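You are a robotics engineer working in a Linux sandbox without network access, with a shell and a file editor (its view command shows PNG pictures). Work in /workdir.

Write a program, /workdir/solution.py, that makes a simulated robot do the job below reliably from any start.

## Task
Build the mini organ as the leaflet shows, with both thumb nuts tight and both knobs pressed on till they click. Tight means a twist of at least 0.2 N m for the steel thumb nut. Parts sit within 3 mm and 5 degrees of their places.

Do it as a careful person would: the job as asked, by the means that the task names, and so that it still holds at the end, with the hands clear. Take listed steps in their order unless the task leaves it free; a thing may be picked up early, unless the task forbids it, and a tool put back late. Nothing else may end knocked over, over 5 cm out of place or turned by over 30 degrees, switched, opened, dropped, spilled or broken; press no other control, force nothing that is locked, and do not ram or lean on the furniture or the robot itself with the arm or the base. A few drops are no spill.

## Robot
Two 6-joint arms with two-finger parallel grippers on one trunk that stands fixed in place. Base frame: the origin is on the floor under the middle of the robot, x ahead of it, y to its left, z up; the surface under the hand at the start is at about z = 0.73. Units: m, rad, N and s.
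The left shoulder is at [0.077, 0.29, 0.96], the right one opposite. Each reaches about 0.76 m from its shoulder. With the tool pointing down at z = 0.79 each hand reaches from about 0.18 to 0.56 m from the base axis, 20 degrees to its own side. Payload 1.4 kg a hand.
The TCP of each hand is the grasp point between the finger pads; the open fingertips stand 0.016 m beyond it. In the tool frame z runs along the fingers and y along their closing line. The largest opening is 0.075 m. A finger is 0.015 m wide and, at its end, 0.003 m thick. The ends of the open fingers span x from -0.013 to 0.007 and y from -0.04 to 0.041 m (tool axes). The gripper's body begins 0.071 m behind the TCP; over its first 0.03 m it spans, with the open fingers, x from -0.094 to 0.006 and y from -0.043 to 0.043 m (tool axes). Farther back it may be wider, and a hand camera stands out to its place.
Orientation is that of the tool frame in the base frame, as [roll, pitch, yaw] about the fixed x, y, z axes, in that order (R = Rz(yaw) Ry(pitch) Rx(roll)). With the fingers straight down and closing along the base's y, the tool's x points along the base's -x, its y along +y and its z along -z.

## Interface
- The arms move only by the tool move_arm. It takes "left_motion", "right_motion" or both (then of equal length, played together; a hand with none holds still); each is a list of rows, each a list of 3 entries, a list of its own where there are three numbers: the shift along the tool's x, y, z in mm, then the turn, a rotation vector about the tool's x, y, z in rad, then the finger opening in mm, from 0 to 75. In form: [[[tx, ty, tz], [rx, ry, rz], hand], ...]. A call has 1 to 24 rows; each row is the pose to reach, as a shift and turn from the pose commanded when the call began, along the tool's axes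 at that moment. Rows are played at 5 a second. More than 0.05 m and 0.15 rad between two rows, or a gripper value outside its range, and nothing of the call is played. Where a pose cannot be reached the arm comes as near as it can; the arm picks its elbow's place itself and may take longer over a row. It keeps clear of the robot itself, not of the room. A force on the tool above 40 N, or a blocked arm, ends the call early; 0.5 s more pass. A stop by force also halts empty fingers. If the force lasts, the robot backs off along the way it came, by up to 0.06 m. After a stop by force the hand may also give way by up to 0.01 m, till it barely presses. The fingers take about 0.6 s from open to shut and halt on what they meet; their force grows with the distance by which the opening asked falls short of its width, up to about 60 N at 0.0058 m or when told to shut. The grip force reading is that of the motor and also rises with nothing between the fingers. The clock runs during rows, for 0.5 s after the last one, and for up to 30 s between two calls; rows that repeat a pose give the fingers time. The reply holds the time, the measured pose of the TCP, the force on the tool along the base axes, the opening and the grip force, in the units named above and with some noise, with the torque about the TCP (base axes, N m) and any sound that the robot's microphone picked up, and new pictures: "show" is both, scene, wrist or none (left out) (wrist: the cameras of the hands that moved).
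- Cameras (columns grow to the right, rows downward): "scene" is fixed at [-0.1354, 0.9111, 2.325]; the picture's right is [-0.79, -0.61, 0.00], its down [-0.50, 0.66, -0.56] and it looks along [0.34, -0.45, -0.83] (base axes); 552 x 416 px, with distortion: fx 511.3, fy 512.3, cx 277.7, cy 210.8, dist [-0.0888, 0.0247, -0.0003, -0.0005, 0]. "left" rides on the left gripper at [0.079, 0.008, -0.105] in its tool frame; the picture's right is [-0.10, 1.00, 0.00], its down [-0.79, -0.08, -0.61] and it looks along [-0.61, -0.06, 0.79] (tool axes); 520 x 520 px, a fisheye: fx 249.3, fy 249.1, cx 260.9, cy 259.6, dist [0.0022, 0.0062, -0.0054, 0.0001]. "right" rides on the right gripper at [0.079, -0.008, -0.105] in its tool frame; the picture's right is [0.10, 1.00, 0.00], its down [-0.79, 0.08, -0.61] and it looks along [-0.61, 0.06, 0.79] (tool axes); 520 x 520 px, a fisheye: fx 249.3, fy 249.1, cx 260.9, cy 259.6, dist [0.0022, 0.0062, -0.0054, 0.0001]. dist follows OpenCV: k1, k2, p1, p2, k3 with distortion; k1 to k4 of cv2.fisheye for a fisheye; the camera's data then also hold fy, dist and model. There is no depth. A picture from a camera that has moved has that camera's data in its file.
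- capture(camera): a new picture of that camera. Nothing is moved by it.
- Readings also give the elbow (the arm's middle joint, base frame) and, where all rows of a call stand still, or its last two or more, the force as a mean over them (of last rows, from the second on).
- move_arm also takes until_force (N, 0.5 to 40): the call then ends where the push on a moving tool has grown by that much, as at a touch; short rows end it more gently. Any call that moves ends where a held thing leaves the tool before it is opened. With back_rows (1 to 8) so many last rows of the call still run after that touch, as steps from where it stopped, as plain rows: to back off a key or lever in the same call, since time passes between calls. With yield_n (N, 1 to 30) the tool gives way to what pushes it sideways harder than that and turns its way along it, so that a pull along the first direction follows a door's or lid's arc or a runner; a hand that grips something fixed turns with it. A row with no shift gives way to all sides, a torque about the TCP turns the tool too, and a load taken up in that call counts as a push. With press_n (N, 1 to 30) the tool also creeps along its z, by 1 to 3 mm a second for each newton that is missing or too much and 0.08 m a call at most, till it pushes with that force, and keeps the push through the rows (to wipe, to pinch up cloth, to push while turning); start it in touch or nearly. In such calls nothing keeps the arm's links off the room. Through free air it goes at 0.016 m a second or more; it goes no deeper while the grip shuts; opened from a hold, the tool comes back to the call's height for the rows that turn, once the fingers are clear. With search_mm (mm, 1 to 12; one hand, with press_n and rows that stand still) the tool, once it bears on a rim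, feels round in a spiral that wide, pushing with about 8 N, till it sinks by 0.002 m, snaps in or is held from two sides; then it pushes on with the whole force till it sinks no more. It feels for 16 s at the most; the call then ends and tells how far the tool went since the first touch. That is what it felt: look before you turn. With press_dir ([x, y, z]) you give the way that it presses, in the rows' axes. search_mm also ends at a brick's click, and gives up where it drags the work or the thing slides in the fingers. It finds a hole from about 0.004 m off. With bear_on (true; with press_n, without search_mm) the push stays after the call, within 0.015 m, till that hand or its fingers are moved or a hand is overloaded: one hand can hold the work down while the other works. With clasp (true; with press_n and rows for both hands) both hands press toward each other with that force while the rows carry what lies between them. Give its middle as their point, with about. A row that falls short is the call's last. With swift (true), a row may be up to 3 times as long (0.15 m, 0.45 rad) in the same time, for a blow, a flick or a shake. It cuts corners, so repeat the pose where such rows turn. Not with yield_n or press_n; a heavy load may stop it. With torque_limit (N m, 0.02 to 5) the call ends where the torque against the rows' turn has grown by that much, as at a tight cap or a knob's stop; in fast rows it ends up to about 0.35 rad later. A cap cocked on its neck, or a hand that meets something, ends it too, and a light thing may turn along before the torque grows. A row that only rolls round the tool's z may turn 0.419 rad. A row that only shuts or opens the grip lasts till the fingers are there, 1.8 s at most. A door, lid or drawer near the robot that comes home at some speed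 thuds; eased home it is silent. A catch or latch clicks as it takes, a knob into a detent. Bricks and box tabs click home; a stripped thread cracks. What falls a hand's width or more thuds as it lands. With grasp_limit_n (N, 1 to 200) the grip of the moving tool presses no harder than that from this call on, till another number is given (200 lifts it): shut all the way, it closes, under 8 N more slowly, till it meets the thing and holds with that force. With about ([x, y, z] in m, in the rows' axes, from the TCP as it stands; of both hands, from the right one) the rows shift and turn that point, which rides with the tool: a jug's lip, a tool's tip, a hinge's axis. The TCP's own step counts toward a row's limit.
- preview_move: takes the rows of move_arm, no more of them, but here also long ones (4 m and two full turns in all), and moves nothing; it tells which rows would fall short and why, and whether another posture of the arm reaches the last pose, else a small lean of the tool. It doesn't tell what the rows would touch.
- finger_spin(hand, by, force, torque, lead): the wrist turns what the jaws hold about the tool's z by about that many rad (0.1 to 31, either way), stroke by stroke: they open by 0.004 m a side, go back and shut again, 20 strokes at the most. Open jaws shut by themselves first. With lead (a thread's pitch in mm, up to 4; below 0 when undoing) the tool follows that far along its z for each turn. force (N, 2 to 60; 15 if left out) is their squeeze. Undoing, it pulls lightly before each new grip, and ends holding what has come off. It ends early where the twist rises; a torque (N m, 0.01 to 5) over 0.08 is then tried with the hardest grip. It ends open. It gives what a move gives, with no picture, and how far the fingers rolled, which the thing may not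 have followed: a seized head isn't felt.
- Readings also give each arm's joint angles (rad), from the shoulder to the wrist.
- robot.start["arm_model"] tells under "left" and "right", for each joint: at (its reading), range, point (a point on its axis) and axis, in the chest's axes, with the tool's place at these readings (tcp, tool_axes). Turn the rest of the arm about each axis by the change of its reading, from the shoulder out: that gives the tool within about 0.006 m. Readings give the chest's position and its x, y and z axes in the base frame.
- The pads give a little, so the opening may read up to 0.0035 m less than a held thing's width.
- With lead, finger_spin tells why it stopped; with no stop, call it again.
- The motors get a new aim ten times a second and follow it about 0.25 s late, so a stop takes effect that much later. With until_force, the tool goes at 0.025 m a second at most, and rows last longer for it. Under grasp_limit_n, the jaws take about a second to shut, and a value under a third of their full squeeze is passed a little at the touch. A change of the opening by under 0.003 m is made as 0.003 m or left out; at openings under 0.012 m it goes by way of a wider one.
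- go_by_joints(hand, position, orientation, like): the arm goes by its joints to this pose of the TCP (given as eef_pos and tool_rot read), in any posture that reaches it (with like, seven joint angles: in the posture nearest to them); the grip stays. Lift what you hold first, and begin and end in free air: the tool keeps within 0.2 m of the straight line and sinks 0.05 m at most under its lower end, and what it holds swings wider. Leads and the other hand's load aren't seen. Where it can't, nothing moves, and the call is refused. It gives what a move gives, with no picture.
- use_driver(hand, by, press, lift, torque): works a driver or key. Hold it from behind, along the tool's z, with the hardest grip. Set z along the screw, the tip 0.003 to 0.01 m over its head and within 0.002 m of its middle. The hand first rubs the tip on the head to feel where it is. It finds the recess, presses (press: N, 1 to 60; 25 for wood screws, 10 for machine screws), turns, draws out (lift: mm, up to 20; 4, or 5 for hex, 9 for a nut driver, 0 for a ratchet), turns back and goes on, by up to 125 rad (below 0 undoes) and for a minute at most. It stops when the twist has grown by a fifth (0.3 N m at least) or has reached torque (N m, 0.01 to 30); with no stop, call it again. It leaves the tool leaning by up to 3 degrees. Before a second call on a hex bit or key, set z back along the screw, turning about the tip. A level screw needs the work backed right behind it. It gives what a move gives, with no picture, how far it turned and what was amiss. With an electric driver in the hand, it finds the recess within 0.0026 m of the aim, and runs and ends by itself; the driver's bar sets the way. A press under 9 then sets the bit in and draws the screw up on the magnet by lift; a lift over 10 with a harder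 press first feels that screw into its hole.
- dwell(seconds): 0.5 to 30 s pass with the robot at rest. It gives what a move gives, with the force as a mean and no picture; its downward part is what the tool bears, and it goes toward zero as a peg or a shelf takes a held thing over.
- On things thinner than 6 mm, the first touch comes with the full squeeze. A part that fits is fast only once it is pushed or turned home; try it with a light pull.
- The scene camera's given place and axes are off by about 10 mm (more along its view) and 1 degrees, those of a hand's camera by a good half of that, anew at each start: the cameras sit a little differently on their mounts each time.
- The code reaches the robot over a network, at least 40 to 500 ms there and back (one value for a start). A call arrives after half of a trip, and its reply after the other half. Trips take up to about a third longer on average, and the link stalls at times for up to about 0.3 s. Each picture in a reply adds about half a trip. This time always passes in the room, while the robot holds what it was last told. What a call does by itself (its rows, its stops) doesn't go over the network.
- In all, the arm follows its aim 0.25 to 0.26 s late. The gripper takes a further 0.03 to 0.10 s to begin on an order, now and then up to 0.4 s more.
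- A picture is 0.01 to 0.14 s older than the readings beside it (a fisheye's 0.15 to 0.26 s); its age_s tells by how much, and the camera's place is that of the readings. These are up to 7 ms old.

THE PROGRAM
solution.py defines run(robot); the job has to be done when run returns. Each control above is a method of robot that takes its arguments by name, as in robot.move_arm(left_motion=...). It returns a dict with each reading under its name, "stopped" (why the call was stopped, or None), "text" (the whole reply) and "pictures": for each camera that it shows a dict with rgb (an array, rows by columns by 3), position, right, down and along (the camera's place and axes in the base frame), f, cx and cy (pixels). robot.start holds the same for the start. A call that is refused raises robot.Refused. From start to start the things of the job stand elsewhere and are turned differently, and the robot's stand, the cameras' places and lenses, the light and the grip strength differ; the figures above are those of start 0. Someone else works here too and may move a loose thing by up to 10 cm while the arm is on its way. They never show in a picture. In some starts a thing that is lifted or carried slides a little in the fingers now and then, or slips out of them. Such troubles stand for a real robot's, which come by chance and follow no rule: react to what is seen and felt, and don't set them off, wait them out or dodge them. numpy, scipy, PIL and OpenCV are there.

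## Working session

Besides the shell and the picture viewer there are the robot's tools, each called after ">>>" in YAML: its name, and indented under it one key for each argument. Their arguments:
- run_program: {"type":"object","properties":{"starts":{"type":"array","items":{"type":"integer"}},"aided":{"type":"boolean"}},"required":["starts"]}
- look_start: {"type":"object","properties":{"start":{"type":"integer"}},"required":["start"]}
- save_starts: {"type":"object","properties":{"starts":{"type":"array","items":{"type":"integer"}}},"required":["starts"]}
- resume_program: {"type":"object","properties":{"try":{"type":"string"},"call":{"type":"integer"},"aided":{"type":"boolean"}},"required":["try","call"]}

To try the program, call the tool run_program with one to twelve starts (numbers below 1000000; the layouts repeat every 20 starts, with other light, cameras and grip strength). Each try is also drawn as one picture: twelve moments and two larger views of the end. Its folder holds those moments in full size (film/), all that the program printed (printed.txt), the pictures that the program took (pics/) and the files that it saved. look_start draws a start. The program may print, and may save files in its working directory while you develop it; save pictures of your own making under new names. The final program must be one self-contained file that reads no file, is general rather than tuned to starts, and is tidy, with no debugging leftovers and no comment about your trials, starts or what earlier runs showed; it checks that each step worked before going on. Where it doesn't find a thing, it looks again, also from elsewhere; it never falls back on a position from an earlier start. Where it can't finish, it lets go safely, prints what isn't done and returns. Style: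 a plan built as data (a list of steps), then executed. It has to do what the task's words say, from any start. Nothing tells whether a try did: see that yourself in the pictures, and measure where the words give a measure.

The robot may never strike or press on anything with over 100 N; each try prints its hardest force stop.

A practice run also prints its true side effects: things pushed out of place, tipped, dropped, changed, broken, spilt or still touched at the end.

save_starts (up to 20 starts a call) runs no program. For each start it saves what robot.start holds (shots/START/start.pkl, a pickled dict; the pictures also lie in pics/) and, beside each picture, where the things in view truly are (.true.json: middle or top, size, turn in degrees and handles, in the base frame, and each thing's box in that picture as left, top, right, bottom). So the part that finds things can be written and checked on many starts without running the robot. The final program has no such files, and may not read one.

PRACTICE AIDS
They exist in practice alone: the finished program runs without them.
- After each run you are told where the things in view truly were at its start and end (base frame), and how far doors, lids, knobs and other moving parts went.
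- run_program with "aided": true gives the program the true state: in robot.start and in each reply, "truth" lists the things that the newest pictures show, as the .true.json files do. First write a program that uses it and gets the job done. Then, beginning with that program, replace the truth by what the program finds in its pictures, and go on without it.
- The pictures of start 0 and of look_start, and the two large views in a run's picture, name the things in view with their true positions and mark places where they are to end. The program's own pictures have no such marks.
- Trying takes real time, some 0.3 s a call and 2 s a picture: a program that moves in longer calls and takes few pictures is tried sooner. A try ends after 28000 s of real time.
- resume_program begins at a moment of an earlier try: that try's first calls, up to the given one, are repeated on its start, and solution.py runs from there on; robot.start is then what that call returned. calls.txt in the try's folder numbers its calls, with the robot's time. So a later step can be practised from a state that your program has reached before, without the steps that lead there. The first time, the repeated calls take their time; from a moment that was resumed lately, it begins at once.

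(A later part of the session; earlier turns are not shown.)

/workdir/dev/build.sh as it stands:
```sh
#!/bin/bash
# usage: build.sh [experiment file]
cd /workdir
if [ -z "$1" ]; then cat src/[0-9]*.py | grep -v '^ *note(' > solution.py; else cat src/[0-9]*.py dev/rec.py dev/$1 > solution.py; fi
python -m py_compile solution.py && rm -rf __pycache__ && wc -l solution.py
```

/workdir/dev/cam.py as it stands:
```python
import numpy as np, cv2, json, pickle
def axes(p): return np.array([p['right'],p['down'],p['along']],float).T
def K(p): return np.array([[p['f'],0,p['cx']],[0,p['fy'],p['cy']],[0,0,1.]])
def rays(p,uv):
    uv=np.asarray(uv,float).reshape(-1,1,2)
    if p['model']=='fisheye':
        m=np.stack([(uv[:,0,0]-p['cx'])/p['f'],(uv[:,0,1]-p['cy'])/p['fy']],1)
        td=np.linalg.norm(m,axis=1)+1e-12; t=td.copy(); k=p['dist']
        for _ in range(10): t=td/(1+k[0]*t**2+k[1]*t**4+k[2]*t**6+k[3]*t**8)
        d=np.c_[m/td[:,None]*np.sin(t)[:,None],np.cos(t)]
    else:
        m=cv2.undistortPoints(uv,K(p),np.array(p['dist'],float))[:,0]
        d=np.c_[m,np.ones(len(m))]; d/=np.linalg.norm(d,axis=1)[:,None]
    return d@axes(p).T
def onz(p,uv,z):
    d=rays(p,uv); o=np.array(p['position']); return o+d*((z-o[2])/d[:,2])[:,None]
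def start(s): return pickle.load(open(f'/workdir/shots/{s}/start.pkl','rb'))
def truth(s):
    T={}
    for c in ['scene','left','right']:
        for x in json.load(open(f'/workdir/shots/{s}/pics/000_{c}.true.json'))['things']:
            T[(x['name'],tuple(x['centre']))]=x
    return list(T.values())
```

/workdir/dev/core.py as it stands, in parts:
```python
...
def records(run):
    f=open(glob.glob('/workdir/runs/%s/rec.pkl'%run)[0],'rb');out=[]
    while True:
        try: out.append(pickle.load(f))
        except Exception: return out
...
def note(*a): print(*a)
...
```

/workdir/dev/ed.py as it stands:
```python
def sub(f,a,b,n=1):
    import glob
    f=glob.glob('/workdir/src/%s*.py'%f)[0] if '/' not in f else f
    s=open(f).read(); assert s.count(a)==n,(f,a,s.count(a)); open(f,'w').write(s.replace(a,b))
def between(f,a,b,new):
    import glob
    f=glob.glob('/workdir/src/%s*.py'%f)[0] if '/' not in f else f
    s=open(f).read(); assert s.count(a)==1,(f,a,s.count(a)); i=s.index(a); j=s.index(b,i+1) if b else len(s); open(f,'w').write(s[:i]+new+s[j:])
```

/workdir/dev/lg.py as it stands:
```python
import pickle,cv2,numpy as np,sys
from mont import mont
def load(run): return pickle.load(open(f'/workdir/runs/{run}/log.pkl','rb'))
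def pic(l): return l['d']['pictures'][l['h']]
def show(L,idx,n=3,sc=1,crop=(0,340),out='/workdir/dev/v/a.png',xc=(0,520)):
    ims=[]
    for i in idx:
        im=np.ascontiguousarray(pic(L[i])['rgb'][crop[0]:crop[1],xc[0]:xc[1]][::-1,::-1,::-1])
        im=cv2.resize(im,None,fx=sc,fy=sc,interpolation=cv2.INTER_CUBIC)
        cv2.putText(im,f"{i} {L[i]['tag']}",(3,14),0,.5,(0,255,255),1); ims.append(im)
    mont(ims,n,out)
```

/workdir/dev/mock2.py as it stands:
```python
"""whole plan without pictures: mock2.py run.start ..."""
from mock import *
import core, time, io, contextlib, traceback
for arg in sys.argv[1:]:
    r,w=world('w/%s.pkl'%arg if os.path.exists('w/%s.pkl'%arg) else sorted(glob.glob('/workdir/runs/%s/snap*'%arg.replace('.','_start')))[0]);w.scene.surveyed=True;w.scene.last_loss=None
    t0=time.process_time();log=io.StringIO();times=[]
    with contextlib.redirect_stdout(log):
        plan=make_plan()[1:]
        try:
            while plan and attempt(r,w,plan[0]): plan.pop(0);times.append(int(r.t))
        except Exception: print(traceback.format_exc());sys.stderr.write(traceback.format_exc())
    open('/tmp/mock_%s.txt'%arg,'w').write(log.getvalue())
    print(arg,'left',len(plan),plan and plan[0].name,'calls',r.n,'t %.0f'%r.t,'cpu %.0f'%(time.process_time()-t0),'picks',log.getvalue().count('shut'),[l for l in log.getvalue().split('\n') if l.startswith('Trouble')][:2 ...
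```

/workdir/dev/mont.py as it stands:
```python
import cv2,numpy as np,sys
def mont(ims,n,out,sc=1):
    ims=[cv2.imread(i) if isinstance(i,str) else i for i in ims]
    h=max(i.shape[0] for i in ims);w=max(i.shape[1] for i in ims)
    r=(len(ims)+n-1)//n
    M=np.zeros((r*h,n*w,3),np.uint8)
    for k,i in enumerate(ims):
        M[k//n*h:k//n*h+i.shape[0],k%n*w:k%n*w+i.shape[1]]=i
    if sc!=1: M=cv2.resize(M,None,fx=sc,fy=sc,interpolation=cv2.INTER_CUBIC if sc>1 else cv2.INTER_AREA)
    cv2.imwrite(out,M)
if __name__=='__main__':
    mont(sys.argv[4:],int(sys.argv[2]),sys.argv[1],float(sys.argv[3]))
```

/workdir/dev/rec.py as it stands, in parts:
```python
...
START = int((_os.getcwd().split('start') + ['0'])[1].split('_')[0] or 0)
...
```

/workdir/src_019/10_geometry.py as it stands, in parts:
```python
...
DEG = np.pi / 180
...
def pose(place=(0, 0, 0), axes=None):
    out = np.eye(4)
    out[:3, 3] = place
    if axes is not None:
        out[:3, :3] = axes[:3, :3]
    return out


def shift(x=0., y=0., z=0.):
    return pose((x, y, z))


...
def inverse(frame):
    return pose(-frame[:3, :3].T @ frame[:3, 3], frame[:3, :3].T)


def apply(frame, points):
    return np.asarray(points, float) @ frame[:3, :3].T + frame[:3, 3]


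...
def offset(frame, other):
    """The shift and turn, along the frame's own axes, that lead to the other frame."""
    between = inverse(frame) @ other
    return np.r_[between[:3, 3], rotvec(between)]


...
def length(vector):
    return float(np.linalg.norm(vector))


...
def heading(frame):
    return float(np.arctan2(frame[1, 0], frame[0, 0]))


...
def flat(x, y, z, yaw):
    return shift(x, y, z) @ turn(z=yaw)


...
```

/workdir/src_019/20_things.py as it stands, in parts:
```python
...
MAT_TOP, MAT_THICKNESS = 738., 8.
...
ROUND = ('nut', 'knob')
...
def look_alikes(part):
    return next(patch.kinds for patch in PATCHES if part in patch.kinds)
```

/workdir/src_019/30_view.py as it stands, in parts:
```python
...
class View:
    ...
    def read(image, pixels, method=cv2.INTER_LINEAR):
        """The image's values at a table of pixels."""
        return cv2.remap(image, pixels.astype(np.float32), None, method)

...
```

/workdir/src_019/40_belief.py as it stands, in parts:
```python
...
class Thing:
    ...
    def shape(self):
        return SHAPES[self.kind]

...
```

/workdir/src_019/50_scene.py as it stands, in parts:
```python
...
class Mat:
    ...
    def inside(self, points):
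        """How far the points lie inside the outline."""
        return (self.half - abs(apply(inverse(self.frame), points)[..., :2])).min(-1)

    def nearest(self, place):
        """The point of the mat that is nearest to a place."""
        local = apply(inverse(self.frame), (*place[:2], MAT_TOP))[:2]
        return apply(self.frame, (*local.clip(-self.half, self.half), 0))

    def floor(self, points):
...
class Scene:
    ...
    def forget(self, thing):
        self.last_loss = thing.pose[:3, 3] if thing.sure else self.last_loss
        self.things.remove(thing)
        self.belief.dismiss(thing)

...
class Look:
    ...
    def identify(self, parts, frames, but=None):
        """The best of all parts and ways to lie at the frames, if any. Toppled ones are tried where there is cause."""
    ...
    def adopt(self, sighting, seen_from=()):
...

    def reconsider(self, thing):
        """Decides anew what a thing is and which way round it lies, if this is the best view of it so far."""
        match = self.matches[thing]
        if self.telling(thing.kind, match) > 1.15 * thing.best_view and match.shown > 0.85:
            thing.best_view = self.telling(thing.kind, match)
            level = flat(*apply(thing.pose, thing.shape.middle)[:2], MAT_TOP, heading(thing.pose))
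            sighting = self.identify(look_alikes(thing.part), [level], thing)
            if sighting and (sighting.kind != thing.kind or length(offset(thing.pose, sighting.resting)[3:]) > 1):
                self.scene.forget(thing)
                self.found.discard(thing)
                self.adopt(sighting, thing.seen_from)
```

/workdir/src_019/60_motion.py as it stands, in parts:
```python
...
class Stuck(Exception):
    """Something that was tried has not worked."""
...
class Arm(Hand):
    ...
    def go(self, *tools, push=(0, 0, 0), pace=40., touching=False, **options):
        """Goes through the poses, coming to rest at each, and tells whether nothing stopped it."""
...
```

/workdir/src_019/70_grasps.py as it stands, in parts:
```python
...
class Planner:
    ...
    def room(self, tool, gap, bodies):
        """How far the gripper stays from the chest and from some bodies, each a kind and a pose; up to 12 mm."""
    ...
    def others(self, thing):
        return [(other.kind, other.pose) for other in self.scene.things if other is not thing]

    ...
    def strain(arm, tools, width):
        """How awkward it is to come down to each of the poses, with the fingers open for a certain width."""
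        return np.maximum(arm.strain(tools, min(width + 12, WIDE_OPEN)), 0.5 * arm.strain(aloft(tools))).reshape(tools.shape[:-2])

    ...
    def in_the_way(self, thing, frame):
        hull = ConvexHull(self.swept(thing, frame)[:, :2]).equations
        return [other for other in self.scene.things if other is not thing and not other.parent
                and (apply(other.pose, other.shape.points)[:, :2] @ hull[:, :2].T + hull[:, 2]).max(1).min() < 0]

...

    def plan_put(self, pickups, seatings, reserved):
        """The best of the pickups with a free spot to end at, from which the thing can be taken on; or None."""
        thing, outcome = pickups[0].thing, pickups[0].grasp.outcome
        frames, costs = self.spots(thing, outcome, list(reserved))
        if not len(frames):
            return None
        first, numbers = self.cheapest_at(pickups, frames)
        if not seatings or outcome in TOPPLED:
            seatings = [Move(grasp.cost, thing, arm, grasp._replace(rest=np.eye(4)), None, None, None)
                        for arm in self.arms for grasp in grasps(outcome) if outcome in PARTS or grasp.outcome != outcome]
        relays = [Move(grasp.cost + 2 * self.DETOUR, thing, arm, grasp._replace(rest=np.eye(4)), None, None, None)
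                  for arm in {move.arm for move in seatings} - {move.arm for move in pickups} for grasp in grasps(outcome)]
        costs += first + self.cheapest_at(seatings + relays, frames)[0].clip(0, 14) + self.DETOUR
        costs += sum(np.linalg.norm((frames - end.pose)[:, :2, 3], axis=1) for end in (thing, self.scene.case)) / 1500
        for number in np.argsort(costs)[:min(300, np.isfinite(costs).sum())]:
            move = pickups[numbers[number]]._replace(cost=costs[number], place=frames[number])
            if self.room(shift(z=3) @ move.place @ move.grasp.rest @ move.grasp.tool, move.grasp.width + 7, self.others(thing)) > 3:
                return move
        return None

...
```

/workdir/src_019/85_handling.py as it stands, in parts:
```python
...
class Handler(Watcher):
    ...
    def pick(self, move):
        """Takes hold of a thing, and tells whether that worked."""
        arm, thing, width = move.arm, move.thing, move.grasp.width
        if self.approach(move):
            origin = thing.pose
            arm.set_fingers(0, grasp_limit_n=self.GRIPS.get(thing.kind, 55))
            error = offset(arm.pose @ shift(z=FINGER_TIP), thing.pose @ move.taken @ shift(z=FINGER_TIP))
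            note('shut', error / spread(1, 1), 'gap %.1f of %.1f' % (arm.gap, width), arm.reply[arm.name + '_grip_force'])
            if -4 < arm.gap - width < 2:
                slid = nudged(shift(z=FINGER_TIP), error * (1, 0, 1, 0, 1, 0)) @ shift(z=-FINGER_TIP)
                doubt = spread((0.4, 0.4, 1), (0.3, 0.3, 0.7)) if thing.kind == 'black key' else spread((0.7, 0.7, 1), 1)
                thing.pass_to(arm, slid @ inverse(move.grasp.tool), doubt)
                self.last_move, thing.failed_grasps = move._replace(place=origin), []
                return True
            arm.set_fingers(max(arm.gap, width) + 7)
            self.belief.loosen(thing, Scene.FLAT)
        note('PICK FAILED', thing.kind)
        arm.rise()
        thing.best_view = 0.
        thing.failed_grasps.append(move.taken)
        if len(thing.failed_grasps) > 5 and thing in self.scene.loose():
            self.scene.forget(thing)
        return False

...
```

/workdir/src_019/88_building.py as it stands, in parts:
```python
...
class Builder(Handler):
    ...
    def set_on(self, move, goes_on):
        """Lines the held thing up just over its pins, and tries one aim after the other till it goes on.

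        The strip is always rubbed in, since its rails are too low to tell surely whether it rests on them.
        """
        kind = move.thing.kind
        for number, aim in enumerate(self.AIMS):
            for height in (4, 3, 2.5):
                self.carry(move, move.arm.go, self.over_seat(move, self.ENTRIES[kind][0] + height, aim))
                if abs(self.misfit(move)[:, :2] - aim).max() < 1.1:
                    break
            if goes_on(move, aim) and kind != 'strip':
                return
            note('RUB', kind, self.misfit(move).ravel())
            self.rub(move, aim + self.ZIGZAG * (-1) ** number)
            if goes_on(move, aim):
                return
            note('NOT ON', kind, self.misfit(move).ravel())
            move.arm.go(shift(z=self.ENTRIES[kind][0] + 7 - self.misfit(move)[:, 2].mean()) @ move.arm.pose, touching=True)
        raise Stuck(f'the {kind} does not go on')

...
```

```bash
cd /workdir/dev; python - <<'E'
from ed import *
between('50',"    def reconsider(self, thing):",None,'''    def reconsider(self, thing):
        """Decides anew what a thing is and which way round it lies, in the best view so far or if its hole is amiss."""
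        match = self.matches[thing]
        telling = self.telling(thing.kind, match)
        amiss = thing.kind == 'black key' and match.holes < 0.35 and telling > 0.65 * thing.best_view
        if (telling > 1.15 * thing.best_view or amiss) and match.shown > 0.85:
            thing.best_view = max(telling, thing.best_view)
            level = flat(*apply(thing.pose, thing.shape.middle)[:2], MAT_TOP, heading(thing.pose))
            sighting = self.identify(look_alikes(thing.part), [level], thing)
            other = sighting and (sighting.kind != thing.kind or length(offset(thing.pose, sighting.resting)[3:]) > 1)
            if other and sighting.score > match.score:
                self.scene.forget(thing)
                self.found.discard(thing)
                self.adopt(sighting, thing.seen_from)


''')
sub('88',"""        raise Stuck(f'the {kind} does not go on')""","""        move.thing.best_view = 0.
        raise Stuck(f'the {kind} does not go on')""")
E
cat > sl.py <<'E'
from core import *
import subprocess
for path in sorted(glob.glob('/workdir/runs/0[12][0-9]_start*')):
    run=os.path.basename(path)
    if not os.path.exists(path+'/notes.txt') or 'held thing left' not in open(path+'/notes.txt').read(): continue
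    R=records(run);last=None
    for i,r in enumerate(R):
        if r[0]=='look': last=r
        if r[0]=='call' and 'held thing left' in str(r[4].get('stopped')):
            name='left' if 'left_motion' in r[3] else 'right'
            prev=[q for q in R[:i] if q[0]=='call'][-1];p0=np.array(prev[4][name+'_eef_pos'])*1000;p1=np.array(r[4][name+'_eef_pos'])*1000
            k,P,_=min(last[4]['things'],key=lambda t:length((t[1]-last[4]['tool'])[:2,3])+100*(t[0]=='case'))
            old=[q[:2,3] for kk,q,_ in last[4]['things'] if q is not P]
            new=next(([(kk,(q[:2,3]-P[:2,3]).round().tolist()) for kk,q,_ in x[4]['things'] if k.split(' on ')[0] in kk and min(length(q[:2,3]-o) for o in old)>8] for x in R[i:i+40] if x[0]=='look' and any(k.split(' on ')[0] in kk and min(length(q[:2,3]-o) for o in old)>8 for kk,q,_ in x[4]['things'])),None)
            print(run,r[1],k,P[:2,3].round(),r[4]['stopped'][11:18],'of',len(r[3][name+'_motion']),'dt %.1f'%(r[4]['t']-prev[4]['t']),'moved',(p1-p0).round(),'->',new)
E
python sl.py
```

```text
011_start12 43 nut [332. 407.] row 6 ( of 22 dt 1.7 moved [ 0. -1. 83.] -> [('nut', [-7.0, -3.0])]
011_start14 32 cover [ 439. -281.] row 6 ( of 8 dt 2.3 moved [ 0.  0. 83.] -> [('cover', [-3.0, 0.0])]
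012_start1 205 nut [410. -48.] row 3 ( of 12 dt 3.5 moved [1. 4. 1.] -> [('nut', [7.0, -7.0])]Traceback (most recent call last):
  File "/workdir/dev/sl.py", line 11, in <module>
    prev=[q for q in R[:i] if q[0]=='call'][-1];p0=np.array(prev[4][name+'_eef_pos'])*1000;p1=np.array(r[4][name+'_eef_pos'])*1000
                                                            ~~~~~~~^^^^^^^^^^^^^^^^^
KeyError: 'left_eef_pos'
```

```bash
cd /workdir/dev; sed -i "s/if q\[0\]=='call'\]\[-1\]/if q[0]=='call' and q[2]=='move_arm'][-1]/" sl.py; python sl.py; python v.py -s 1.3 -n 3 -r 019.116:312,313,319
```

```text
011_start12 43 nut [332. 407.] row 6 ( of 22 dt 1.7 moved [ 0. -1. 83.] -> [('nut', [-7.0, -3.0])]
011_start14 32 cover [ 439. -281.] row 6 ( of 8 dt 2.3 moved [ 0.  0. 83.] -> [('cover', [-3.0, 0.0])]
012_start1 205 nut [410. -48.] row 3 ( of 12 dt 3.5 moved [1. 4. 1.] -> [('nut', [7.0, -7.0])]
012_start1 224 nut [417. -54.] row 8 ( of 8 dt 5.3 moved [-16.  -2.  -1.] -> [('nut', [-9.0, 4.0])]
012_start13 112 nut [460. 150.] row 7 ( of 12 dt 5.3 moved [ 19. -12.   1.] -> [('nut', [0.0, 0.0])]
012_start13 137 nut [432. 173.] row 5 ( of 12 dt 3.9 moved [ 4. 10.  4.] -> [('nut', [-27.0, 14.0])]
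012_start14 89 nut [ 448. -136.] row 3 ( of 3 dt 1.8 moved [-3. -5.  2.] -> [('nut', [0.0, -0.0])]
012_start5 142 nut [422. -22.] row 1 ( of 12 dt 3.5 moved [ 4. -2.  6.] -> [('nut', [10.0, 7.0])]
013_start50 43 knob [357.  51.] row 7 ( of 7 dt 2.0 moved [  0.  -0. -61.] -> [('knob', [75.0, -277.0])]
013_start50 373 nut [437. 266.] row 7 ( of 8 dt 1.9 moved [ 0. -0. 92.] -> [('nut on its side', [-9.0, -26.0])]
013_start58 582 nut [454. 421.] row 19  of 20 dt 4.8 moved [ -40. -270.  106.] -> [('nut on its side', [2.0, -288.0])]
015_start1 56 C/F key [207. 181.] row 5 ( of 9 dt 1.7 moved [26.  2. 71.] -> [('C/F key', [5.0, 1.0])]
016_start64 249 cover [ 514. -316.] row 8 ( of 23 dt 2.2 moved [  0.  -0. 101.] -> [('cover', [-4.0, -1.0])]
016_start67 257 cover [ 480. -361.] row 7 ( of 20 dt 2.9 moved [-1.  0. 95.] -> [('cover', [-0.0, 0.0])]
016_start67 356 nut [309.  85.] row 8 ( of 22 dt 3.0 moved [  0.   0. 116.] -> [('nut', [-6.0, 19.0])]
017_start81 334 black key on its right side [360. 258.] row 7 ( of 7 dt 2.7 moved [ 2. -3. 46.] -> [('black key on its right side', [12.0, 29.0])]
017_start91 306 black key on its right side [319. -54.] row 1 ( of 1 dt 1.6 moved [-1. -5. -0.] -> [('black key', [55.0, 223.0]), ('black key', [53.0, 199.0]), ('black key', [49.0, 151.0]), ('black key', [48.0, 129.0]), ('black key on its right side', [-6.0, 22.0])]
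017_start91 321 black key on its right side [313. -32.] row 7 ( of 7 dt 2.8 moved [ -3.   1. -64.] -> [('black key on its right side', [20.0, 309.0])]
017_start91 538 knob [189. 489.] row 10  of 19 dt 2.5 moved [  86. -176.  -20.] -> [('knob', [131.0, -132.0])]
017_start95 315 black key on its right side [ 380. -145.] row 1 ( of 1 dt 1.2 moved [0. 1. 1.] -> [('black key on its right side', [0.0, 0.0])]
017_start95 461 nut [445. 504.] row 5 ( of 17 dt 2.0 moved [ -2. -45.   2.] -> [('nut', [-76.0, -365.0])]
019_start103 23 strip [380. -26.] row 8 ( of 8 dt 3.3 moved [  0.   0. 106.] -> [('strip', [2.0, 1.0])]
019_start106 322 nut on its side [266. 376.] row 7 ( of 9 dt 1.8 moved [  1.  -1. 105.] -> [('nut on its side', [-10.0, -2.0])]
019_start116 316 nut [193. 392.] row 7 ( of 9 dt 2.5 moved [ 46.   1. 112.] -> None
019_start118 339 cover [ 537. -168.] row 6 ( of 19 dt 2.3 moved [-0. -1. 83.] -> [('cover', [-6.0, -1.0])]
019_start118 512 knob [ 535. -290.] row 10  of 21 dt 3.0 moved [ -2.  12. 102.] -> [('knob upside down', [-11.0, 37.0])]
```

View /workdir/dev/v/a.png

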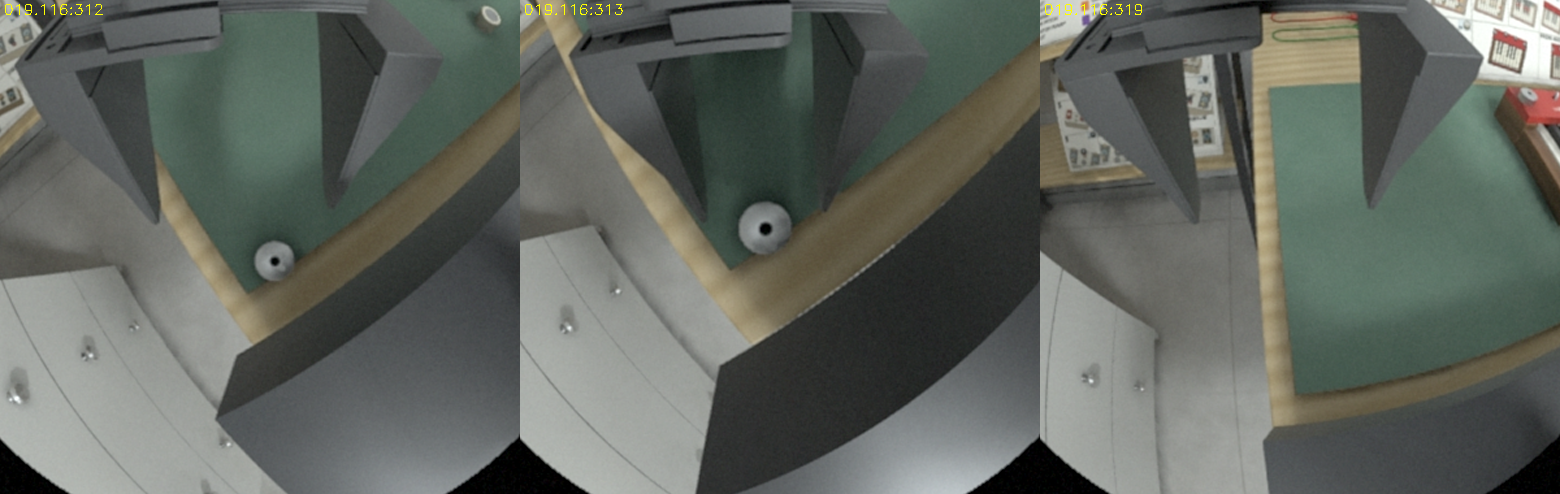

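```bash
cd /workdir/dev; python - <<'E'
from ed import *
sub('50','''    def nearest(self, place):
        """The point of the mat that is nearest to a place."""
        local = apply(inverse(self.frame), (*place[:2], MAT_TOP))[:2]
        return apply(self.frame, (*local.clip(-self.half, self.half), 0))
''','''    def nearest(self, place, margin=0):
        """The point of the mat, without a margin of it, that is nearest to a place."""
        local = apply(inverse(self.frame), (*place[:2], MAT_TOP))[:2]
        return apply(self.frame, (*local.clip(margin - self.half, self.half - margin), 0))
''')
sub('70','''    def plan_put(self, pickups''','''    def plan_inward(self, arm, thing):
        """A free, low way that brings a held thing in from the table's edge, as a list of tool poses; or None."""
        place = thing.pose[:3, 3]
        lifted = shift(z=MAT_TOP + 12 - place[2]) @ arm.pose
        for step in np.outer((1, 0.7, 0.4), (self.scene.mat.nearest(place, self.ROLLING_ROOM) - place)[:2]):
            tools = [shift(*share * step) @ lifted for share in np.linspace(0.06, 1, 5)]
            if (length(step) > 20 and np.isfinite(arm.strain(tools, arm.gap)).all() and not self.in_the_way(thing, shift(*step) @ thing.pose)
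                    and min(self.room(tool, arm.gap, self.others(thing)) for tool in tools) > 3):
                return [tools[0], tools[-1]]
        return None

    def plan_put(self, pickups''')
sub('70','''        for number in np.argsort(costs)[:min(300''','''        costs += (thing.part in ROUND) * (self.ROLLING_ROOM - self.scene.mat.inside(frames[:, :3, 3])).clip(0) / 50
        for number in np.argsort(costs)[:min(300''')
sub('85','''move._replace(place=origin), []
''','''move._replace(place=origin), []
                inward = thing.part in ROUND and self.planner.plan_inward(arm, thing)
                if inward:
                    arm.go(*inward)
                    note('inward', (arm.pose - inward[0])[:3, 3])
''')
E
grep -n "FLATTEST_VIEW" -B6 -A2 ../src/70_grasps.py | head -30; for s in 100 101 102 103 104 106 107 112 115 116 117 118; do echo == $s; W=170 ./n.sh 019_start$s | grep -E "PICK FAILED|NOT ON|STUCK|STOP|RAKE|not seen|SEATED.* F |carry (F|.F)" | cut -c1-130 | head -14; done
```

```text
93-class Planner:
94-    """Finds the arm and the grasp that take a thing to its seat, or to a spot from which that can be done."""
95-
96-    SLANTS = [(yaw, roll) for yaw in (0, 18, -18, 36, -36, 54, -54) for roll in (0, 8, -8, 17, -17)]
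97-    DETOUR = 2.
98-    # A hand that leans more than this sees too little of where its load is over the pins.
99:    FLATTEST_VIEW = 33 * DEG
100-
101-    def __init__(self, scene, arms):
--
167-        tools = (self.scene.case.pose @ seats)[:, None] @ np.array([grasp.tool for grasp in grasps(part)])
168-        drops = (0, 3, 6.8) if part in WHITE_KEYS else (0, 2)
169-        for arm in self.arms:
170-            for grasp, strains in zip(grasps(part), self.strain(arm, tools, WIDE_OPEN).T):
171-                for number in np.argsort(strains)[:min(4, np.isfinite(strains).sum())]:
172-                    cost = 1.5 * strains[number] + 2 * grasp.cost + self.drop(thing, seats[number], grasp, drops) / 10
173:                    cost += max(np.pi - lean(grasp.tool) - self.FLATTEST_VIEW, 0) / (2 * DEG)
174-                    if np.isfinite(cost):
175-                        moves.append(Move(cost, thing, arm, grasp, None, None, seats[number]))
== 100
 85 292 PICK FAILED C/F key
180 559 carry TF [1.4 -0.2 -1 0.1 -0.5 -0.1]
274 824 carry TF [0.4 0.3 0.2 0.1 -0.1 0.3] at [-0.4 -1.7 50.4 -0.2 0.2 0.2]
277 831 carry TF [0.4 0.3 0.3 0.2 0.1 0.3] at [0 1.1 2.9 0.1 -0.2 -0.]
286 859 carry TF [-0.3 0.2 0.6 0 0 -0.] at [-0.5 2.6 35.6 0.2 -0.2 0.2]
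287 862 carry TF [-0.2 0.1 0.6 0.1 -0.1 -0.] at [-23.7 -0.4 12.9 0.3 -0.2 0.2]
289 866 carry TF [-0.2 0 0.6 0.1 -0.2 -0.] at [-24.8 -0.2 -1 -0.1 0 -0.1]
291 870 carry TF [0.3 0 1.3 0.2 -0.1 -0.] at [-1.6 0.8 12.1 -0.1 0 -0.3]
292 872 carry TF [0.4 0 1.3 0.2 -0.3 -0.] at [0.9 -1.1 11.8 -0.1 -0.1 -0.3]
294 876 carry TF [0.4 0 1.4 0.2 -0.5 -0.] at [0.9 -0.6 5.7 0 -0.4 0.1]
325 998 STOP move_arm stopped in row 20 (left hand): the torque grew by the amount asked; the commanded pose is now the measured o
339 1033 carry TF [0.2 0.2 1.6 -0.2 0 0.] at [1.9 0.1 36.1 -0.5 -0.4 -0.]
340 1035 carry TF [0.2 0.2 1.4 -0.3 0 0.] at [-0.2 -22.1 11 0.3 0.1 -0.1]
342 1039 carry TF [0.2 0.2 1.4 -0.3 0 0.] at [0.3 -25.4 -0.1 0.1 0.1 -0.]
== 101
295 790 carry TF [0 1.6 -0.2 -0.1 -0.8 0.2] at [-0.3 0.4 48.5 -0.1 -0.7 0.1]
296 792 carry TF [0 1.6 -0.1 -0.1 -0.9 0.2] at [-1.3 -0.4 27 -0.3 0.2 0.1]
297 793 carry TF [0 1.6 -0.1 -0.1 -0.9 0.2] at [-0.5 -1.2 25.2 -0.3 0.3 0.]
298 795 carry TF [0 1.6 -0.1 -0.1 -1 0.2] at [-0.5 -1.1 22.6 -0.3 0.1 0.1]
299 796 carry TF [0 1.6 -0.1 -0.1 -0.9 0.2] at [-0.6 -1 16 0 -0.1 0.]
300 798 carry TF [0 1.6 -0.1 -0.1 -0.8 0.2] at [-0.4 -0.3 2.4 0.2 -0.1 0.1]
309 825 carry TF [0 -1.5 0 -0.1 0.1 -0.] at [1.3 0.1 37.3 0.3 -0.4 -0.1]
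310 827 carry TF [0 -1.5 0.1 0 0.1 -0.] at [0.9 -22.5 11.1 0 0 -0.1]
312 830 carry TF [0 -1.4 0.2 0.1 0.2 -0.] at [-1 -23.9 -1.3 0.2 0.4 0.]
314 834 carry TF [0 -0.8 1.1 0 0.2 -0.] at [-0.3 -2.1 13.3 0.2 0.1 -0.4]
315 835 carry TF [0 -0.8 1.1 0.2 0.3 -0.] at [0.2 -0.9 12.1 0.2 -0.1 -0.4]
317 838 carry TF [0 -0.8 1.2 0.3 0.3 -0.] at [0.9 -0.9 8.5 -0.1 -0.2 -0.1]
320 843 carry TF [0 -0.7 1.2 0.4 0.3 -0.] at [0.2 0.8 5.8 -0.2 -0.2 -0.1]
363 982 STOP move_arm stopped in row 6 (left hand): the torque grew by the amount asked; the commanded pose is now the measured on
== 102
 26 110 carry TF [0 0.8 -1.2 0.9 1.3 0.5]
 78 257 PICK FAILED C/F key
133 397 carry TF [1 -0.2 0.1 0.8 -0.5 -0.2]
210 600 carry FT [-2.3 0.6 -1 0.1 0.3 0.5] at [0.2 0.7 0.2 0.2 -0.3 0.2]
220 626 carry FT [-2.3 0.4 0.3 0.1 0 0.2] at [0.3 0.3 0.1 0 -0.1 0.1]
255 713 RAKE [458.4 -266.7]
286 808 carry TF [0.4 -0.3 0.4 0.3 -0.1 0.2] at [-3 -3.8 44.9 -0.6 0.8 0.]
287 810 carry TF [0.5 -0.4 0.5 0.3 -0.1 0.2] at [0.8 -0.6 27.5 -0.1 0 -0.1]
288 812 carry TF [0.5 -0.4 0.5 0.3 -0.1 0.2] at [-0.9 1.3 14.3 -0.2 0.1 0.1]
289 814 carry TF [0.5 -0.4 0.6 0.3 -0.3 0.2] at [-0.7 1.2 1.1 0 -0.2 0.1]
298 841 carry TF [0.7 0.1 1.5 -0.1 -0.1 -0.] at [-0.1 0.1 36.2 -0.1 -0.1 0.1]
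299 843 carry TF [0.7 0.1 1.5 -0.1 0 -0.] at [-23.5 0.4 10.5 0.2 0.1 -0.1]
301 846 carry TF [0.6 0.1 1.7 -0.1 0 -0.] at [-24.5 -0.5 -0.1 -0.2 0 0.1]
303 850 carry TF [0.6 0.1 1.6 -0.1 0 -0.] at [-0.1 0.6 9.6 -0.1 0 -0.]
== 103
 23 95 STOP move_arm stopped in row 8 (left hand): the held thing left the tool; the commanded pose is now the measured one t: 95.
 23 95 STUCK the strip has slipped out of the fingers
173 482 PICK FAILED high C key
189 525 PICK FAILED high C key
305 830 carry TF [0.3 0.8 1 0 -0.5 -0.2] at [0.5 -1.8 47.2 -0.2 -0.4 -0.7]
306 832 carry TF [0.3 0.8 1 -0.1 -0.7 -0.2] at [0.3 0.3 28.3 -0.2 -0.4 -0.]
307 834 carry TF [0.3 0.8 1 -0.1 -0.8 -0.1] at [-0.6 0.8 15.3 0.1 0 0.4]
308 836 carry TF [0.2 0.7 1 0 -0.7 -0.1] at [0.1 -0.3 3 0.2 0.2 0.1]
317 861 carry TF [-0.5 0 1.9 0 0.1 -0.] at [-0.2 -0.3 35.1 0 0.1 0.1]
318 863 carry TF [-0.5 0 1.9 0.1 0.1 -0.] at [-24 -1.3 10.8 -0.2 0.1 -0.]
320 867 carry TF [-0.5 0 2.1 0.1 0.1 -0.] at [-24.4 1.4 -1.4 0.5 0 -0.]
322 870 carry TF [0.2 -0.1 3 0.1 0.4 0.] at [-0.1 1.7 10.5 0.4 -0.2 -0.3]
323 872 carry TF [0.2 -0.1 3 0.1 0.4 0.] at [0.3 1.1 10.3 0.1 0 0.]
325 875 carry TF [0.2 -0.1 3.1 0.2 0.3 -0.] at [0.4 0.4 5.6 -0.2 0 0.]
== 104
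 23 98 carry TF [0.4 -0.4 -1.4 0.7 0.1 0.]
 29 116 PICK FAILED black key
 81 263 PICK FAILED C/F key
237 699 NOT ON black key [3.7 3.1 19.6 3.7 3 18.5]
244 716 NOT ON black key [-0.2 -0.7 19.5 -0.2 -0.7 19.2]
251 732 NOT ON black key [2.1 3.7 21.3 2.1 3.6 20.2]
256 745 NOT ON black key [2.8 -2.4 21.1 2.8 -2.1 20.7]
257 747 STUCK the black key does not go on
274 796 NOT ON black key [3.9 4.2 20.9 3.9 4 20.2]
283 816 NOT ON black key [-0.2 -1 16.9 -0.2 -0.9 16.9]
291 835 NOT ON black key [1.5 4.5 17.6 1.5 4.2 16.3]
298 852 NOT ON black key [1.6 -2.3 16 1.6 -2.2 16.3]
299 854 STUCK the black key does not go on
312 896 NOT ON black key [4 3.4 20.9 4 3.5 20.]
== 106
 81 249 PICK FAILED C/F key
258 704 carry TF [0.2 0.6 1.2 0.3 -1.2 0.3] at [-1.6 1 47.7 0.1 -1 0.3]
259 706 carry TF [0.3 0.7 1.3 0.2 -1.5 0.3] at [-0.9 0.8 26.4 -0.2 -0.7 0.4]
260 707 carry TF [0.3 0.7 1.3 0.2 -1.6 0.3] at [1 -1 25.7 0 -0.2 -0.]
261 709 carry TF [0.3 0.7 1.3 0.2 -1.7 0.3] at [0.9 0 16.9 0.2 -0.3 0.1]
262 711 carry TF [0.2 0.6 1.2 0.2 -1.5 0.3] at [0.4 -0.4 2.3 0 0.2 0.1]
271 737 carry TF [0.1 0.4 0.4 -0.1 -0.2 -0.] at [-0.3 0.7 35.3 0.1 -0.1 -0.3]
272 739 carry TF [0.1 0.3 0.4 -0.2 -0.2 -0.] at [0.6 -22.6 10.7 -0.1 0.1 0.3]
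274 742 carry TF [0 0.3 0.5 -0.2 -0.2 -0.] at [-0.8 -23.3 -0.6 0.4 0.1 -0.2]
276 746 carry TF [-0.1 0.1 0.9 -0.2 -0.4 -0.] at [-0.6 -0.7 10.3 0.1 0 -0.1]
278 749 carry TF [-0.1 0 0.9 -0.2 -0.4 0.] at [-0.3 -0.1 5.7 0 -0.2 0.]
309 863 STOP move_arm stopped in row 23 (left hand): the torque grew by the amount asked; the commanded pose is now the measured o
322 889 STOP move_arm stopped in row 7 (left hand): the held thing left the tool; the commanded pose is now the measured one t: 88
322 889 STUCK the nut has slipped out of the fingers
== 107
145 440 PICK FAILED E/B key
265 770 carry TF [0 0.6 1.4 0.2 -0.7 0.1] at [-2.5 -0.5 48.4 -0.2 -0.2 0.1]
266 772 carry TF [0 0.6 1.4 0.2 -0.9 0.1] at [-0.9 1 26.6 0 -0.2 0.2]
267 773 carry TF [0 0.6 1.4 0.2 -1.1 0.1] at [-0.3 0.4 26.5 -0.1 -0.4 0.3]
268 776 carry TF [0 0.6 1.4 0.2 -1.2 0.1] at [0.1 -0.7 16.5 0.2 -0.1 -0.2]
269 778 carry TF [0 0.5 1.3 0.2 -1.2 0.2] at [0.4 -1 2.4 0.2 -0.1 -0.2]
278 809 carry TF [-0.8 -0.5 0.6 0.5 0 0.] at [-1.4 -2.4 36.9 0.4 0.2 -0.3]
279 811 carry TF [-0.8 -0.3 0.3 0.5 0.1 0.] at [-12.1 -19.6 10.4 0.4 0.2 0.]
281 815 carry TF [-0.8 -0.2 0.3 0.5 0.4 0.] at [-12.4 -19.8 -0.5 0.2 0.4 0.2]
283 819 carry TF [-0.7 -0.3 0.7 0.8 0.5 0.] at [-2.1 -0.5 11.3 0.4 0.2 0.]
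284 821 carry TF [-0.7 -0.3 0.7 1.1 0.6 0.] at [-0.4 0.4 10.5 0.4 0 0.]
286 825 carry TF [-0.8 -0.2 0.9 1.4 0.8 0.] at [-0.4 1.1 8.9 0.2 0.2 -0.1]
289 830 carry TF [-0.8 -0.1 0.8 1.5 0.9 0.] at [0 -0.9 5.9 -0.3 0 -0.6]
326 967 STOP move_arm stopped in row 16 (left hand): the torque grew by the amount asked; the commanded pose is now the measured o
== 112
104 316 PICK FAILED D/G/A key
136 403 carry TF [-0.9 -0.2 0.2 0.4 0.2 -0.4]
183 532 carry TF [-2 -0.2 -2.8 0.3 4.2 -0.5]
303 857 carry TF [0.5 1.7 -1.1 0.2 -0.9 0.] at [-0.6 -0.1 46.1 0.2 -0.8 -0.4]
304 859 carry TF [0.5 1.7 -1.1 0.2 -1.2 0.] at [-0.3 0.1 26.4 -0.4 -0.5 0.3]
305 861 carry TF [0.6 1.7 -1.1 0.2 -1.3 0.] at [0.1 0.8 15.3 -0.2 -0.2 0.3]
306 863 carry TF [0.5 1.6 -1.1 0.6 -1.1 0.] at [0.4 0.4 1.1 0.2 0.5 0.3]
315 890 carry TF [-0.7 0 1.8 0 -0.1 -0.] at [-2.7 1.5 37.2 -0.2 0 -0.2]
316 892 carry TF [-0.7 0 1.8 0 -0.2 0.] at [-24.1 -0.3 11.4 0 -0.2 0.]
318 896 carry TF [-0.7 0 2 0 -0.3 -0.] at [-23.5 0.9 -0.3 0.1 -0.2 -0.]
320 900 carry TF [-0.5 0 2.1 0.1 -0.3 0.] at [0.6 0.8 10.6 0.2 -0.2 -0.3]
322 903 carry TF [-0.5 0 2.2 0 -0.4 -0.] at [0.2 0.2 5.9 -0.1 -0.2 0.1]
367 1051 STOP move_arm stopped in row 23 (left hand): the torque grew by the amount asked; the commanded pose is now the measured 
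381 1083 carry TF [0.3 -0.5 -0.9 0.2 0.3 0.] at [-2.3 -0.7 36.8 -0.2 0.5 -0.]
== 115
 23 107 carry TF [0.4 0.4 -1.8 -1.1 0 -0.7]
 34 137 carry TF [-0.4 -1.1 3.2 0.1 -0.1 0.]
 43 162 carry TF [-1.2 -0.2 -1.4 0 0 0.]
177 538 carry TF [-1.7 0.3 -0.5 0 0.2 -0.2]
257 755 carry FT [0 -0.8 -0.5 -0.5 0 0.]
266 780 carry TF [-0.1 0.5 0.4 0.1 -0.5 0.2] at [-1 -0.9 24.3 -0.2 0.3 0.1]
267 782 carry TF [-0.1 0.5 0.4 0.1 -0.5 0.2] at [-0.8 -0.9 23.7 -0.2 0.3 -0.1]
270 788 carry TF [-0.1 0.7 0.4 0.1 -0.3 0.2] at [0.3 0.6 3 0.1 -0.3 -0.]
278 814 carry TF [1 0.3 1.6 -0.2 0.2 -0.] at [-0.1 0.6 35.8 -0.2 0.2 -0.1]
279 817 carry TF [1 0.3 1.6 -0.3 0 0.] at [-10.5 -21.1 12.2 -0.2 0 -0.1]
281 820 carry TF [1.1 0.3 1.7 -0.3 -0.1 0.] at [-12.4 -19.9 0.5 -0.1 -0.2 -0.1]
283 825 carry TF [1.3 0.2 1.4 -0.4 -0.1 0.] at [-2.1 1 10.3 0.1 0.1 -0.3]
284 827 carry TF [1.3 0.2 1.4 -0.4 -0.2 0.] at [0.3 -0.3 12 -0.3 -0.4 0.]
286 830 carry TF [1.3 0.3 1.5 -0.5 -0.5 0.] at [-0.4 -0.2 6.1 0 -0.4 0.2]
== 116
238 647 carry TF [-0.1 1.7 0.3 0 -0.6 0.4] at [-2 1.9 49.3 0 -0.2 0.5]
239 649 carry TF [-0.1 1.7 0.3 0.1 -0.7 0.4] at [-0.9 0.2 26.6 0.1 -0.1 -0.2]
240 650 carry TF [-0.1 1.7 0.4 0 -0.8 0.4] at [-0.4 -1.1 25.3 0.1 -0.1 -0.3]
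241 652 carry TF [-0.1 1.7 0.4 0 -0.8 0.4] at [-0.4 -0.8 25.9 -0.1 0 0.]
242 653 carry TF [-0.1 1.7 0.4 0 -0.8 0.4] at [-0.7 -0.7 13.9 0 0 0.1]
243 655 carry TF [-0.2 1.7 0.4 0.2 -0.5 0.4] at [0.5 0.3 1.1 0.2 0.2 0.1]
252 681 carry TF [-0.3 0.2 0 0 -0.4 -0.] at [-0.9 0.8 33.6 0.1 -0.6 0.2]
253 683 carry TF [-0.2 0.2 -0.1 0 -0.6 0.] at [2.9 -22.3 13.3 0.2 -0.6 0.2]
255 686 carry TF [-0.2 0.2 0 0 -0.8 0.] at [1.3 -23.1 1.1 0.1 -0.4 -0.2]
257 690 carry TF [0.4 0.1 -0.9 0.1 -1 0.] at [-0.4 -2.2 12.6 0.1 -0.5 -0.3]
258 691 carry TF [0.5 0.1 -0.9 0.1 -1.4 0.] at [0 1.2 12.7 0 -0.4 0.1]
259 693 carry TF [0.5 0.1 -0.9 0.1 -1.6 -0.] at [0.8 0.9 11 0.2 -0.1 0.1]
261 696 carry TF [0.5 0.1 -0.9 0.1 -1.8 -0.] at [1.2 0.5 9.2 -0.2 -0.7 0.]
264 700 carry TF [0.6 0.2 -0.8 0.1 -2.1 -0.] at [1.4 -2.2 9.3 -0.4 -1.1 0.1]
== 117
 22 100 carry TF [-0.3 0.9 -1.3 -0.7 0.2 0.1]
129 386 PICK FAILED E/B key
200 585 NOT ON black key [0.6 0 16 0.6 -0.1 14.7]
237 685 carry TF [-1.3 -0.1 0 0 0 0.1]
265 757 carry TF [-1.3 7.3 2.9 0.3 -0.6 8.2] at [-2.2 3.2 49.9 -0.2 -0.5 8.]
266 759 carry TF [-1.3 7.3 3 0.3 -0.7 8.1] at [-2.8 0.3 26.7 0 0 0.1]
267 761 carry TF [-1.3 7.3 3 0.3 -0.7 8.1] at [-1.3 0.2 27.1 -0.1 -0.1 0.1]
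268 762 carry TF [-1.3 7.3 3 0.2 -0.6 8.] at [-0.4 -0.2 26.2 -0.2 0 0.]
269 764 carry TF [-1.3 7.2 2.8 -0.4 -0.5 7.9] at [3.8 2.2 21.3 0.1 -0.3 -0.3]
271 772 carry TF [-1.3 7.2 2.8 -1 -0.3 7.6] at [-0.4 0.7 14.1 -0.6 0.8 -0.3]
272 774 carry TF [-1.3 7.1 2.7 -1 -0.2 7.6] at [0 1.1 1.2 0 0.3 -0.3]
280 799 carry TF [0 -0.1 -0.4 0 -0.1 0.] at [0 -0.1 37 -0.3 0.3 0.1]
281 802 carry TF [0 -0.1 -0.3 0.1 -0.2 0.] at [-23.9 -0.4 10.7 0.2 0.1 -0.2]
283 805 carry TF [0.1 -0.1 -0.2 0 -0.2 -0.] at [-24 2.1 -1.5 0.2 -0.1 0.2]
== 118
 43 171 carry TF [-1.2 0 -0.1 0 0.3 -0.]
177 527 carry FF [-0.5 0 0.2 0 0.1 0.]
200 586 carry TF [-1.8 -0.1 1.1 -0.3 0.7 -0.2]
331 925 carry FT [0 1.2 -1.3 -0.1 0 -0.]
339 943 STOP move_arm stopped in row 6 (right hand): the held thing left the tool; the commanded pose is now the measured one t: 9
339 943 STUCK the cover has slipped out of the fingers
349 972 carry TF [0.3 1.2 0.2 0.2 -0.6 0.] at [-1.7 -1.1 47.5 -0.8 0.1 -0.2]
350 974 carry TF [0.4 1.2 0.3 0.2 -0.8 0.] at [-1.1 0.6 26.4 0 -0.2 0.4]
351 975 carry TF [0.4 1.2 0.3 0.2 -0.8 0.] at [-0.6 -1 25.8 -0.1 -0.1 -0.1]
352 977 carry TF [0.4 1.2 0.3 0.2 -0.8 0.] at [0.3 -1.1 16.3 0 -0.2 -0.2]
353 979 carry TF [0.4 1.1 0.3 0.2 -0.7 0.] at [0.7 0.2 2.1 0.1 -0.1 -0.1]
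362 1004 carry TF [2 0 1.5 -0.1 -0.4 -0.] at [-1.9 -0.1 36.2 0.2 0.1 0.2]
363 1006 carry TF [2 0 1.5 -0.3 -0.4 -0.] at [-11.7 -21 10.5 -0.3 0.2 0.2]
365 1010 carry TF [2 0 1.6 -0.4 -0.4 -0.] at [-12.7 -20.1 -0.6 0 -0.2 -0.2]
```

```bash
cd /workdir/dev; python - <<'E'
from ed import *
sub('70','''    FLATTEST_VIEW = 33 * DEG
''','''    FLATTEST_VIEW = 33 * DEG
    # How far from the mat's edge round things are kept, so that they cannot roll off the table.
    ROLLING_ROOM = 90.
''')
E
cat > an.sh <<'E'
#!/bin/bash
# an.sh 019 : anomalies of all starts in a run
for d in ../runs/$1_start*; do r=$(basename $d); echo "$r: $(W=170 ./n.sh $r | grep -E "PICK FAILED|NOT ON|STUCK|RAKE|not seen|SEATED.* F |INJECT|FAILED|Traceback" | sed -E 's/^ *([0-9]+) +[0-9]+ /\1 /; s/\[.*//; s/PICK FAILED/PF/; s/has slipped out of the fingers/slip/' | tr '\n' ';' | cut -c1-${W:-400})"; done
E
chmod +x an.sh; cat x7.py; python mock2.py 019.116; grep -B4 -A1 inward /tmp/mock_019.116.txt | grep -E "PLAN|inward"; sed -n 52,92p ../src/70_grasps.py
```

```text
T_MAX = 2500
_attempt = attempt
def attempt(robot, builder, step):
    note('STEP', step.name)
    if robot.t > T_MAX and 'hands' not in step.name: return False
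    ok = _attempt(robot, builder, step); snap(builder)
    if not ok: print('FAILED', step.name); note('FAILED', step.name)
    return True
ATTEMPTS = 4
_rng = np.random.default_rng(START)
DROPS = {'black key': 55, ['nut', 'knob', 'nut'][(START + 1) % 3]: 65, ['D/G/A key', 'board', 'strip', 'E/B key'][START % 4]: [55, 0, 0, 0][START % 4]}
_bring = Builder.fetch
def _fetch(w, part, seat):
    move = _bring(w, part, seat)
    if part in DROPS and w.scene.mat.inside(move.arm.pose[:3, 3]) > 55:
        arm, tilt = move.arm, DROPS[part] * DEG
        tools = [aloft(arm.pose, h) @ shift(z=10) @ turn(x=s * tilt) @ shift(z=-10) for s in (1, -1) for h in [_rng.uniform(45, 60) if tilt else _rng.uniform(60, 100)]]
        tool = min(tools, key=lambda t: arm.strain(t)[0] + 99 * (w.planner.room(t, 50, w.planner.others(move.thing)) < 3))
        if np.isfinite(arm.strain(tool)[0]) and w.planner.room(tool, 50, w.planner.others(move.thing)) > 3:
            del DROPS[part]; note('DROP', part, tool[:3, 3])
            arm.go(pose(tool[:3, 3], arm.pose), tool); arm.set_fingers(move.grasp.width + 40); arm.go(shift(z=25) @ tool); arm.set_fingers(0)
            w.carry(move, arm.go, move.thing.pose)
    return move
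Builder.fetch = _fetch
def upset(w, part):
    rec = Look.reconsider; Look.reconsider = lambda *a: None
    try:
        t = min(w.find(part), key=lambda t: abs(t.pose[0, 3] - 380)); t.kind = UPTURNED[part]
        for _ in range(6):
            if t not in w.scene.things:
                t = next((t for t in w.scene.loose(part) if t.kind.endswith('side')), None)
                if not t: break
                t.local = t.local @ turn(z=np.pi)
            if t.kind == part: break
            move = w.choose([t], None)
            if move and w.pick(move): w.put(move)
    except Stuck as e: note('upset stuck', e)
    finally: Look.reconsider = rec
_plan = make_plan
def make_plan():
    plan = _plan()
    if START % 3 == 0: plan.insert(-4, Step('upset nut', upset, ('nut',)))
    if START % 3 == 1: plan.insert(-2, Step('upset knob', upset, ('knob',)))
    return plan
def experiment(r): _run(r)
019.116 left 0 [] calls 358 t 969 cpu 35 picks 24 []
PLAN ('nut', [333.0, 412.0], 'left', 'cost 0.0', [0.0, 0.0, 4.0], 'pitch 0', False)
inward [  2.1 -81.8   2.9]
PLAN ('nut', [193.0, 391.0], 'left', 'cost 9.7', [0.0, 0.0, 8.0], 'pitch -37', [384.0, -176.0])
inward [ 75.6 -60.8   0.6]
PLAN ('knob', [336.0, -453.0], 'right', 'cost 0.0', [0.0, 0.0, 4.0], 'pitch 0', False)
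inward [ 1.5 78.7  2.5]
    fall = frame @ inverse(TOPPLED[turned].frame) if upturned else frame
    pitches = (-29, -15, 0, 15, 30) if part == 'black key' else (-37, -28, -15, 0, 15, 30, 44)
    for (point, depth, closing, width, leans), yaw, pitch in itertools.product(
            TOPPLED_HOLDS[kind if upturned else part], range(0, 360, 30 if upturned else 180), pitches):
        across = frame[:3, :3] @ closing
        tool = shift(*apply(frame, point)) @ pointing(np.arctan2(-across[0], across[1]) + yaw * DEG, pitch * DEG) @ shift(z=depth - FINGER_TIP)
        yield Grasp(tool, width, 4 + width / 20 + abs(pitch) / 50, np.eye(4), kind)
        for angle in leans:
            rest = turn(*unit(rotvec(fall)) * angle * DEG) @ inverse(turn(z=yaw % 180 * DEG) @ fall)
            rest = shift(z=-apply(rest, SHAPES[kind].corners)[:, 2].min()) @ rest
            if apply(rest @ tool, gripper_shape(round(width)).corners)[:, 2].min() > 1:
                yield Grasp(tool, width, (pitch / 50) ** 2 + (np.pi - lean(rest @ tool)) ** 2 + angle / 60, rest, turned)


@lru_cache(maxsize=None)
def grasps(kind):
    return list(toppled_grasps(kind) if kind in TOPPLED else upright_grasps(kind))


def askew(grasp, yaw, roll):
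    """The tool's pose for taking a thing at a slant, which the closing fingers then straighten."""
    tips = shift(*apply(grasp.tool, (0, 0, FINGER_TIP)))
    lift = shift(z=max((grasp.width / 2 + 6) * abs(roll) * DEG + 0.8 - tips[2, 3], 0))
    return lift @ tips @ turn(z=yaw * DEG) @ turn(*np.cross(grasp.tool[:3, 1], UP) * roll * DEG) @ inverse(tips) @ grasp.tool


def most_slant(kind):
    """The greatest yaw from which the closing fingers surely straighten a thing, and do not pinch it by its corners."""
    return 0 if kind in TOPPLED and PART_OF[kind] == 'black key' else 18 if PART_OF[kind] in ('board', *ROUND) else 54


def rolled(tool):
    """Whether one finger stands higher than the other, so that it may miss a flat thing or hold it cocked."""
    return abs(tool[2, 1]) > 0.1


def around_nut(axis, yaw, height=0.):
    """The tool's pose for turning a nut about the z of a frame at its middle."""
    return shift(z=height + 10 * lean(axis)) @ axis @ shift(z=FINGER_TIP - 4.5) @ pointing(yaw, 0) @ shift(1.5)
```

```bash
cd /workdir/dev; python - <<'E'
from ed import *
between('/workdir/dev/x7.py',"DROPS = {","_bring =","""DROPS = {'black key': [55, 0, 10][START % 3], 'nut': [65, 25][START % 2], 'knob': [25, 65][START % 2], ['D/G/A key', 'board', 'strip', 'board'][START % 4]: [55, 0, 8, 4][START % 4]}
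""")
sub('/workdir/dev/x7.py',"if START % 3 == 0: plan","if START % 6 == 2: plan")
sub('/workdir/dev/x7.py',"if START % 3 == 1: plan","if START % 6 == 1: plan")
E
python mock2.py 019.118; cd ..; dev/build.sh x7.py; cp -r src src_020
```

```text
019.118 left 3 screw the right thumb nut tight calls 710 t 1742 cpu 145 picks 68 ['Trouble with "screw the left thumb nut tight": the nut is upside down', 'Trouble with "screw the right thumb nut tight": the nut could not be taken up']
2529 solution.py
```

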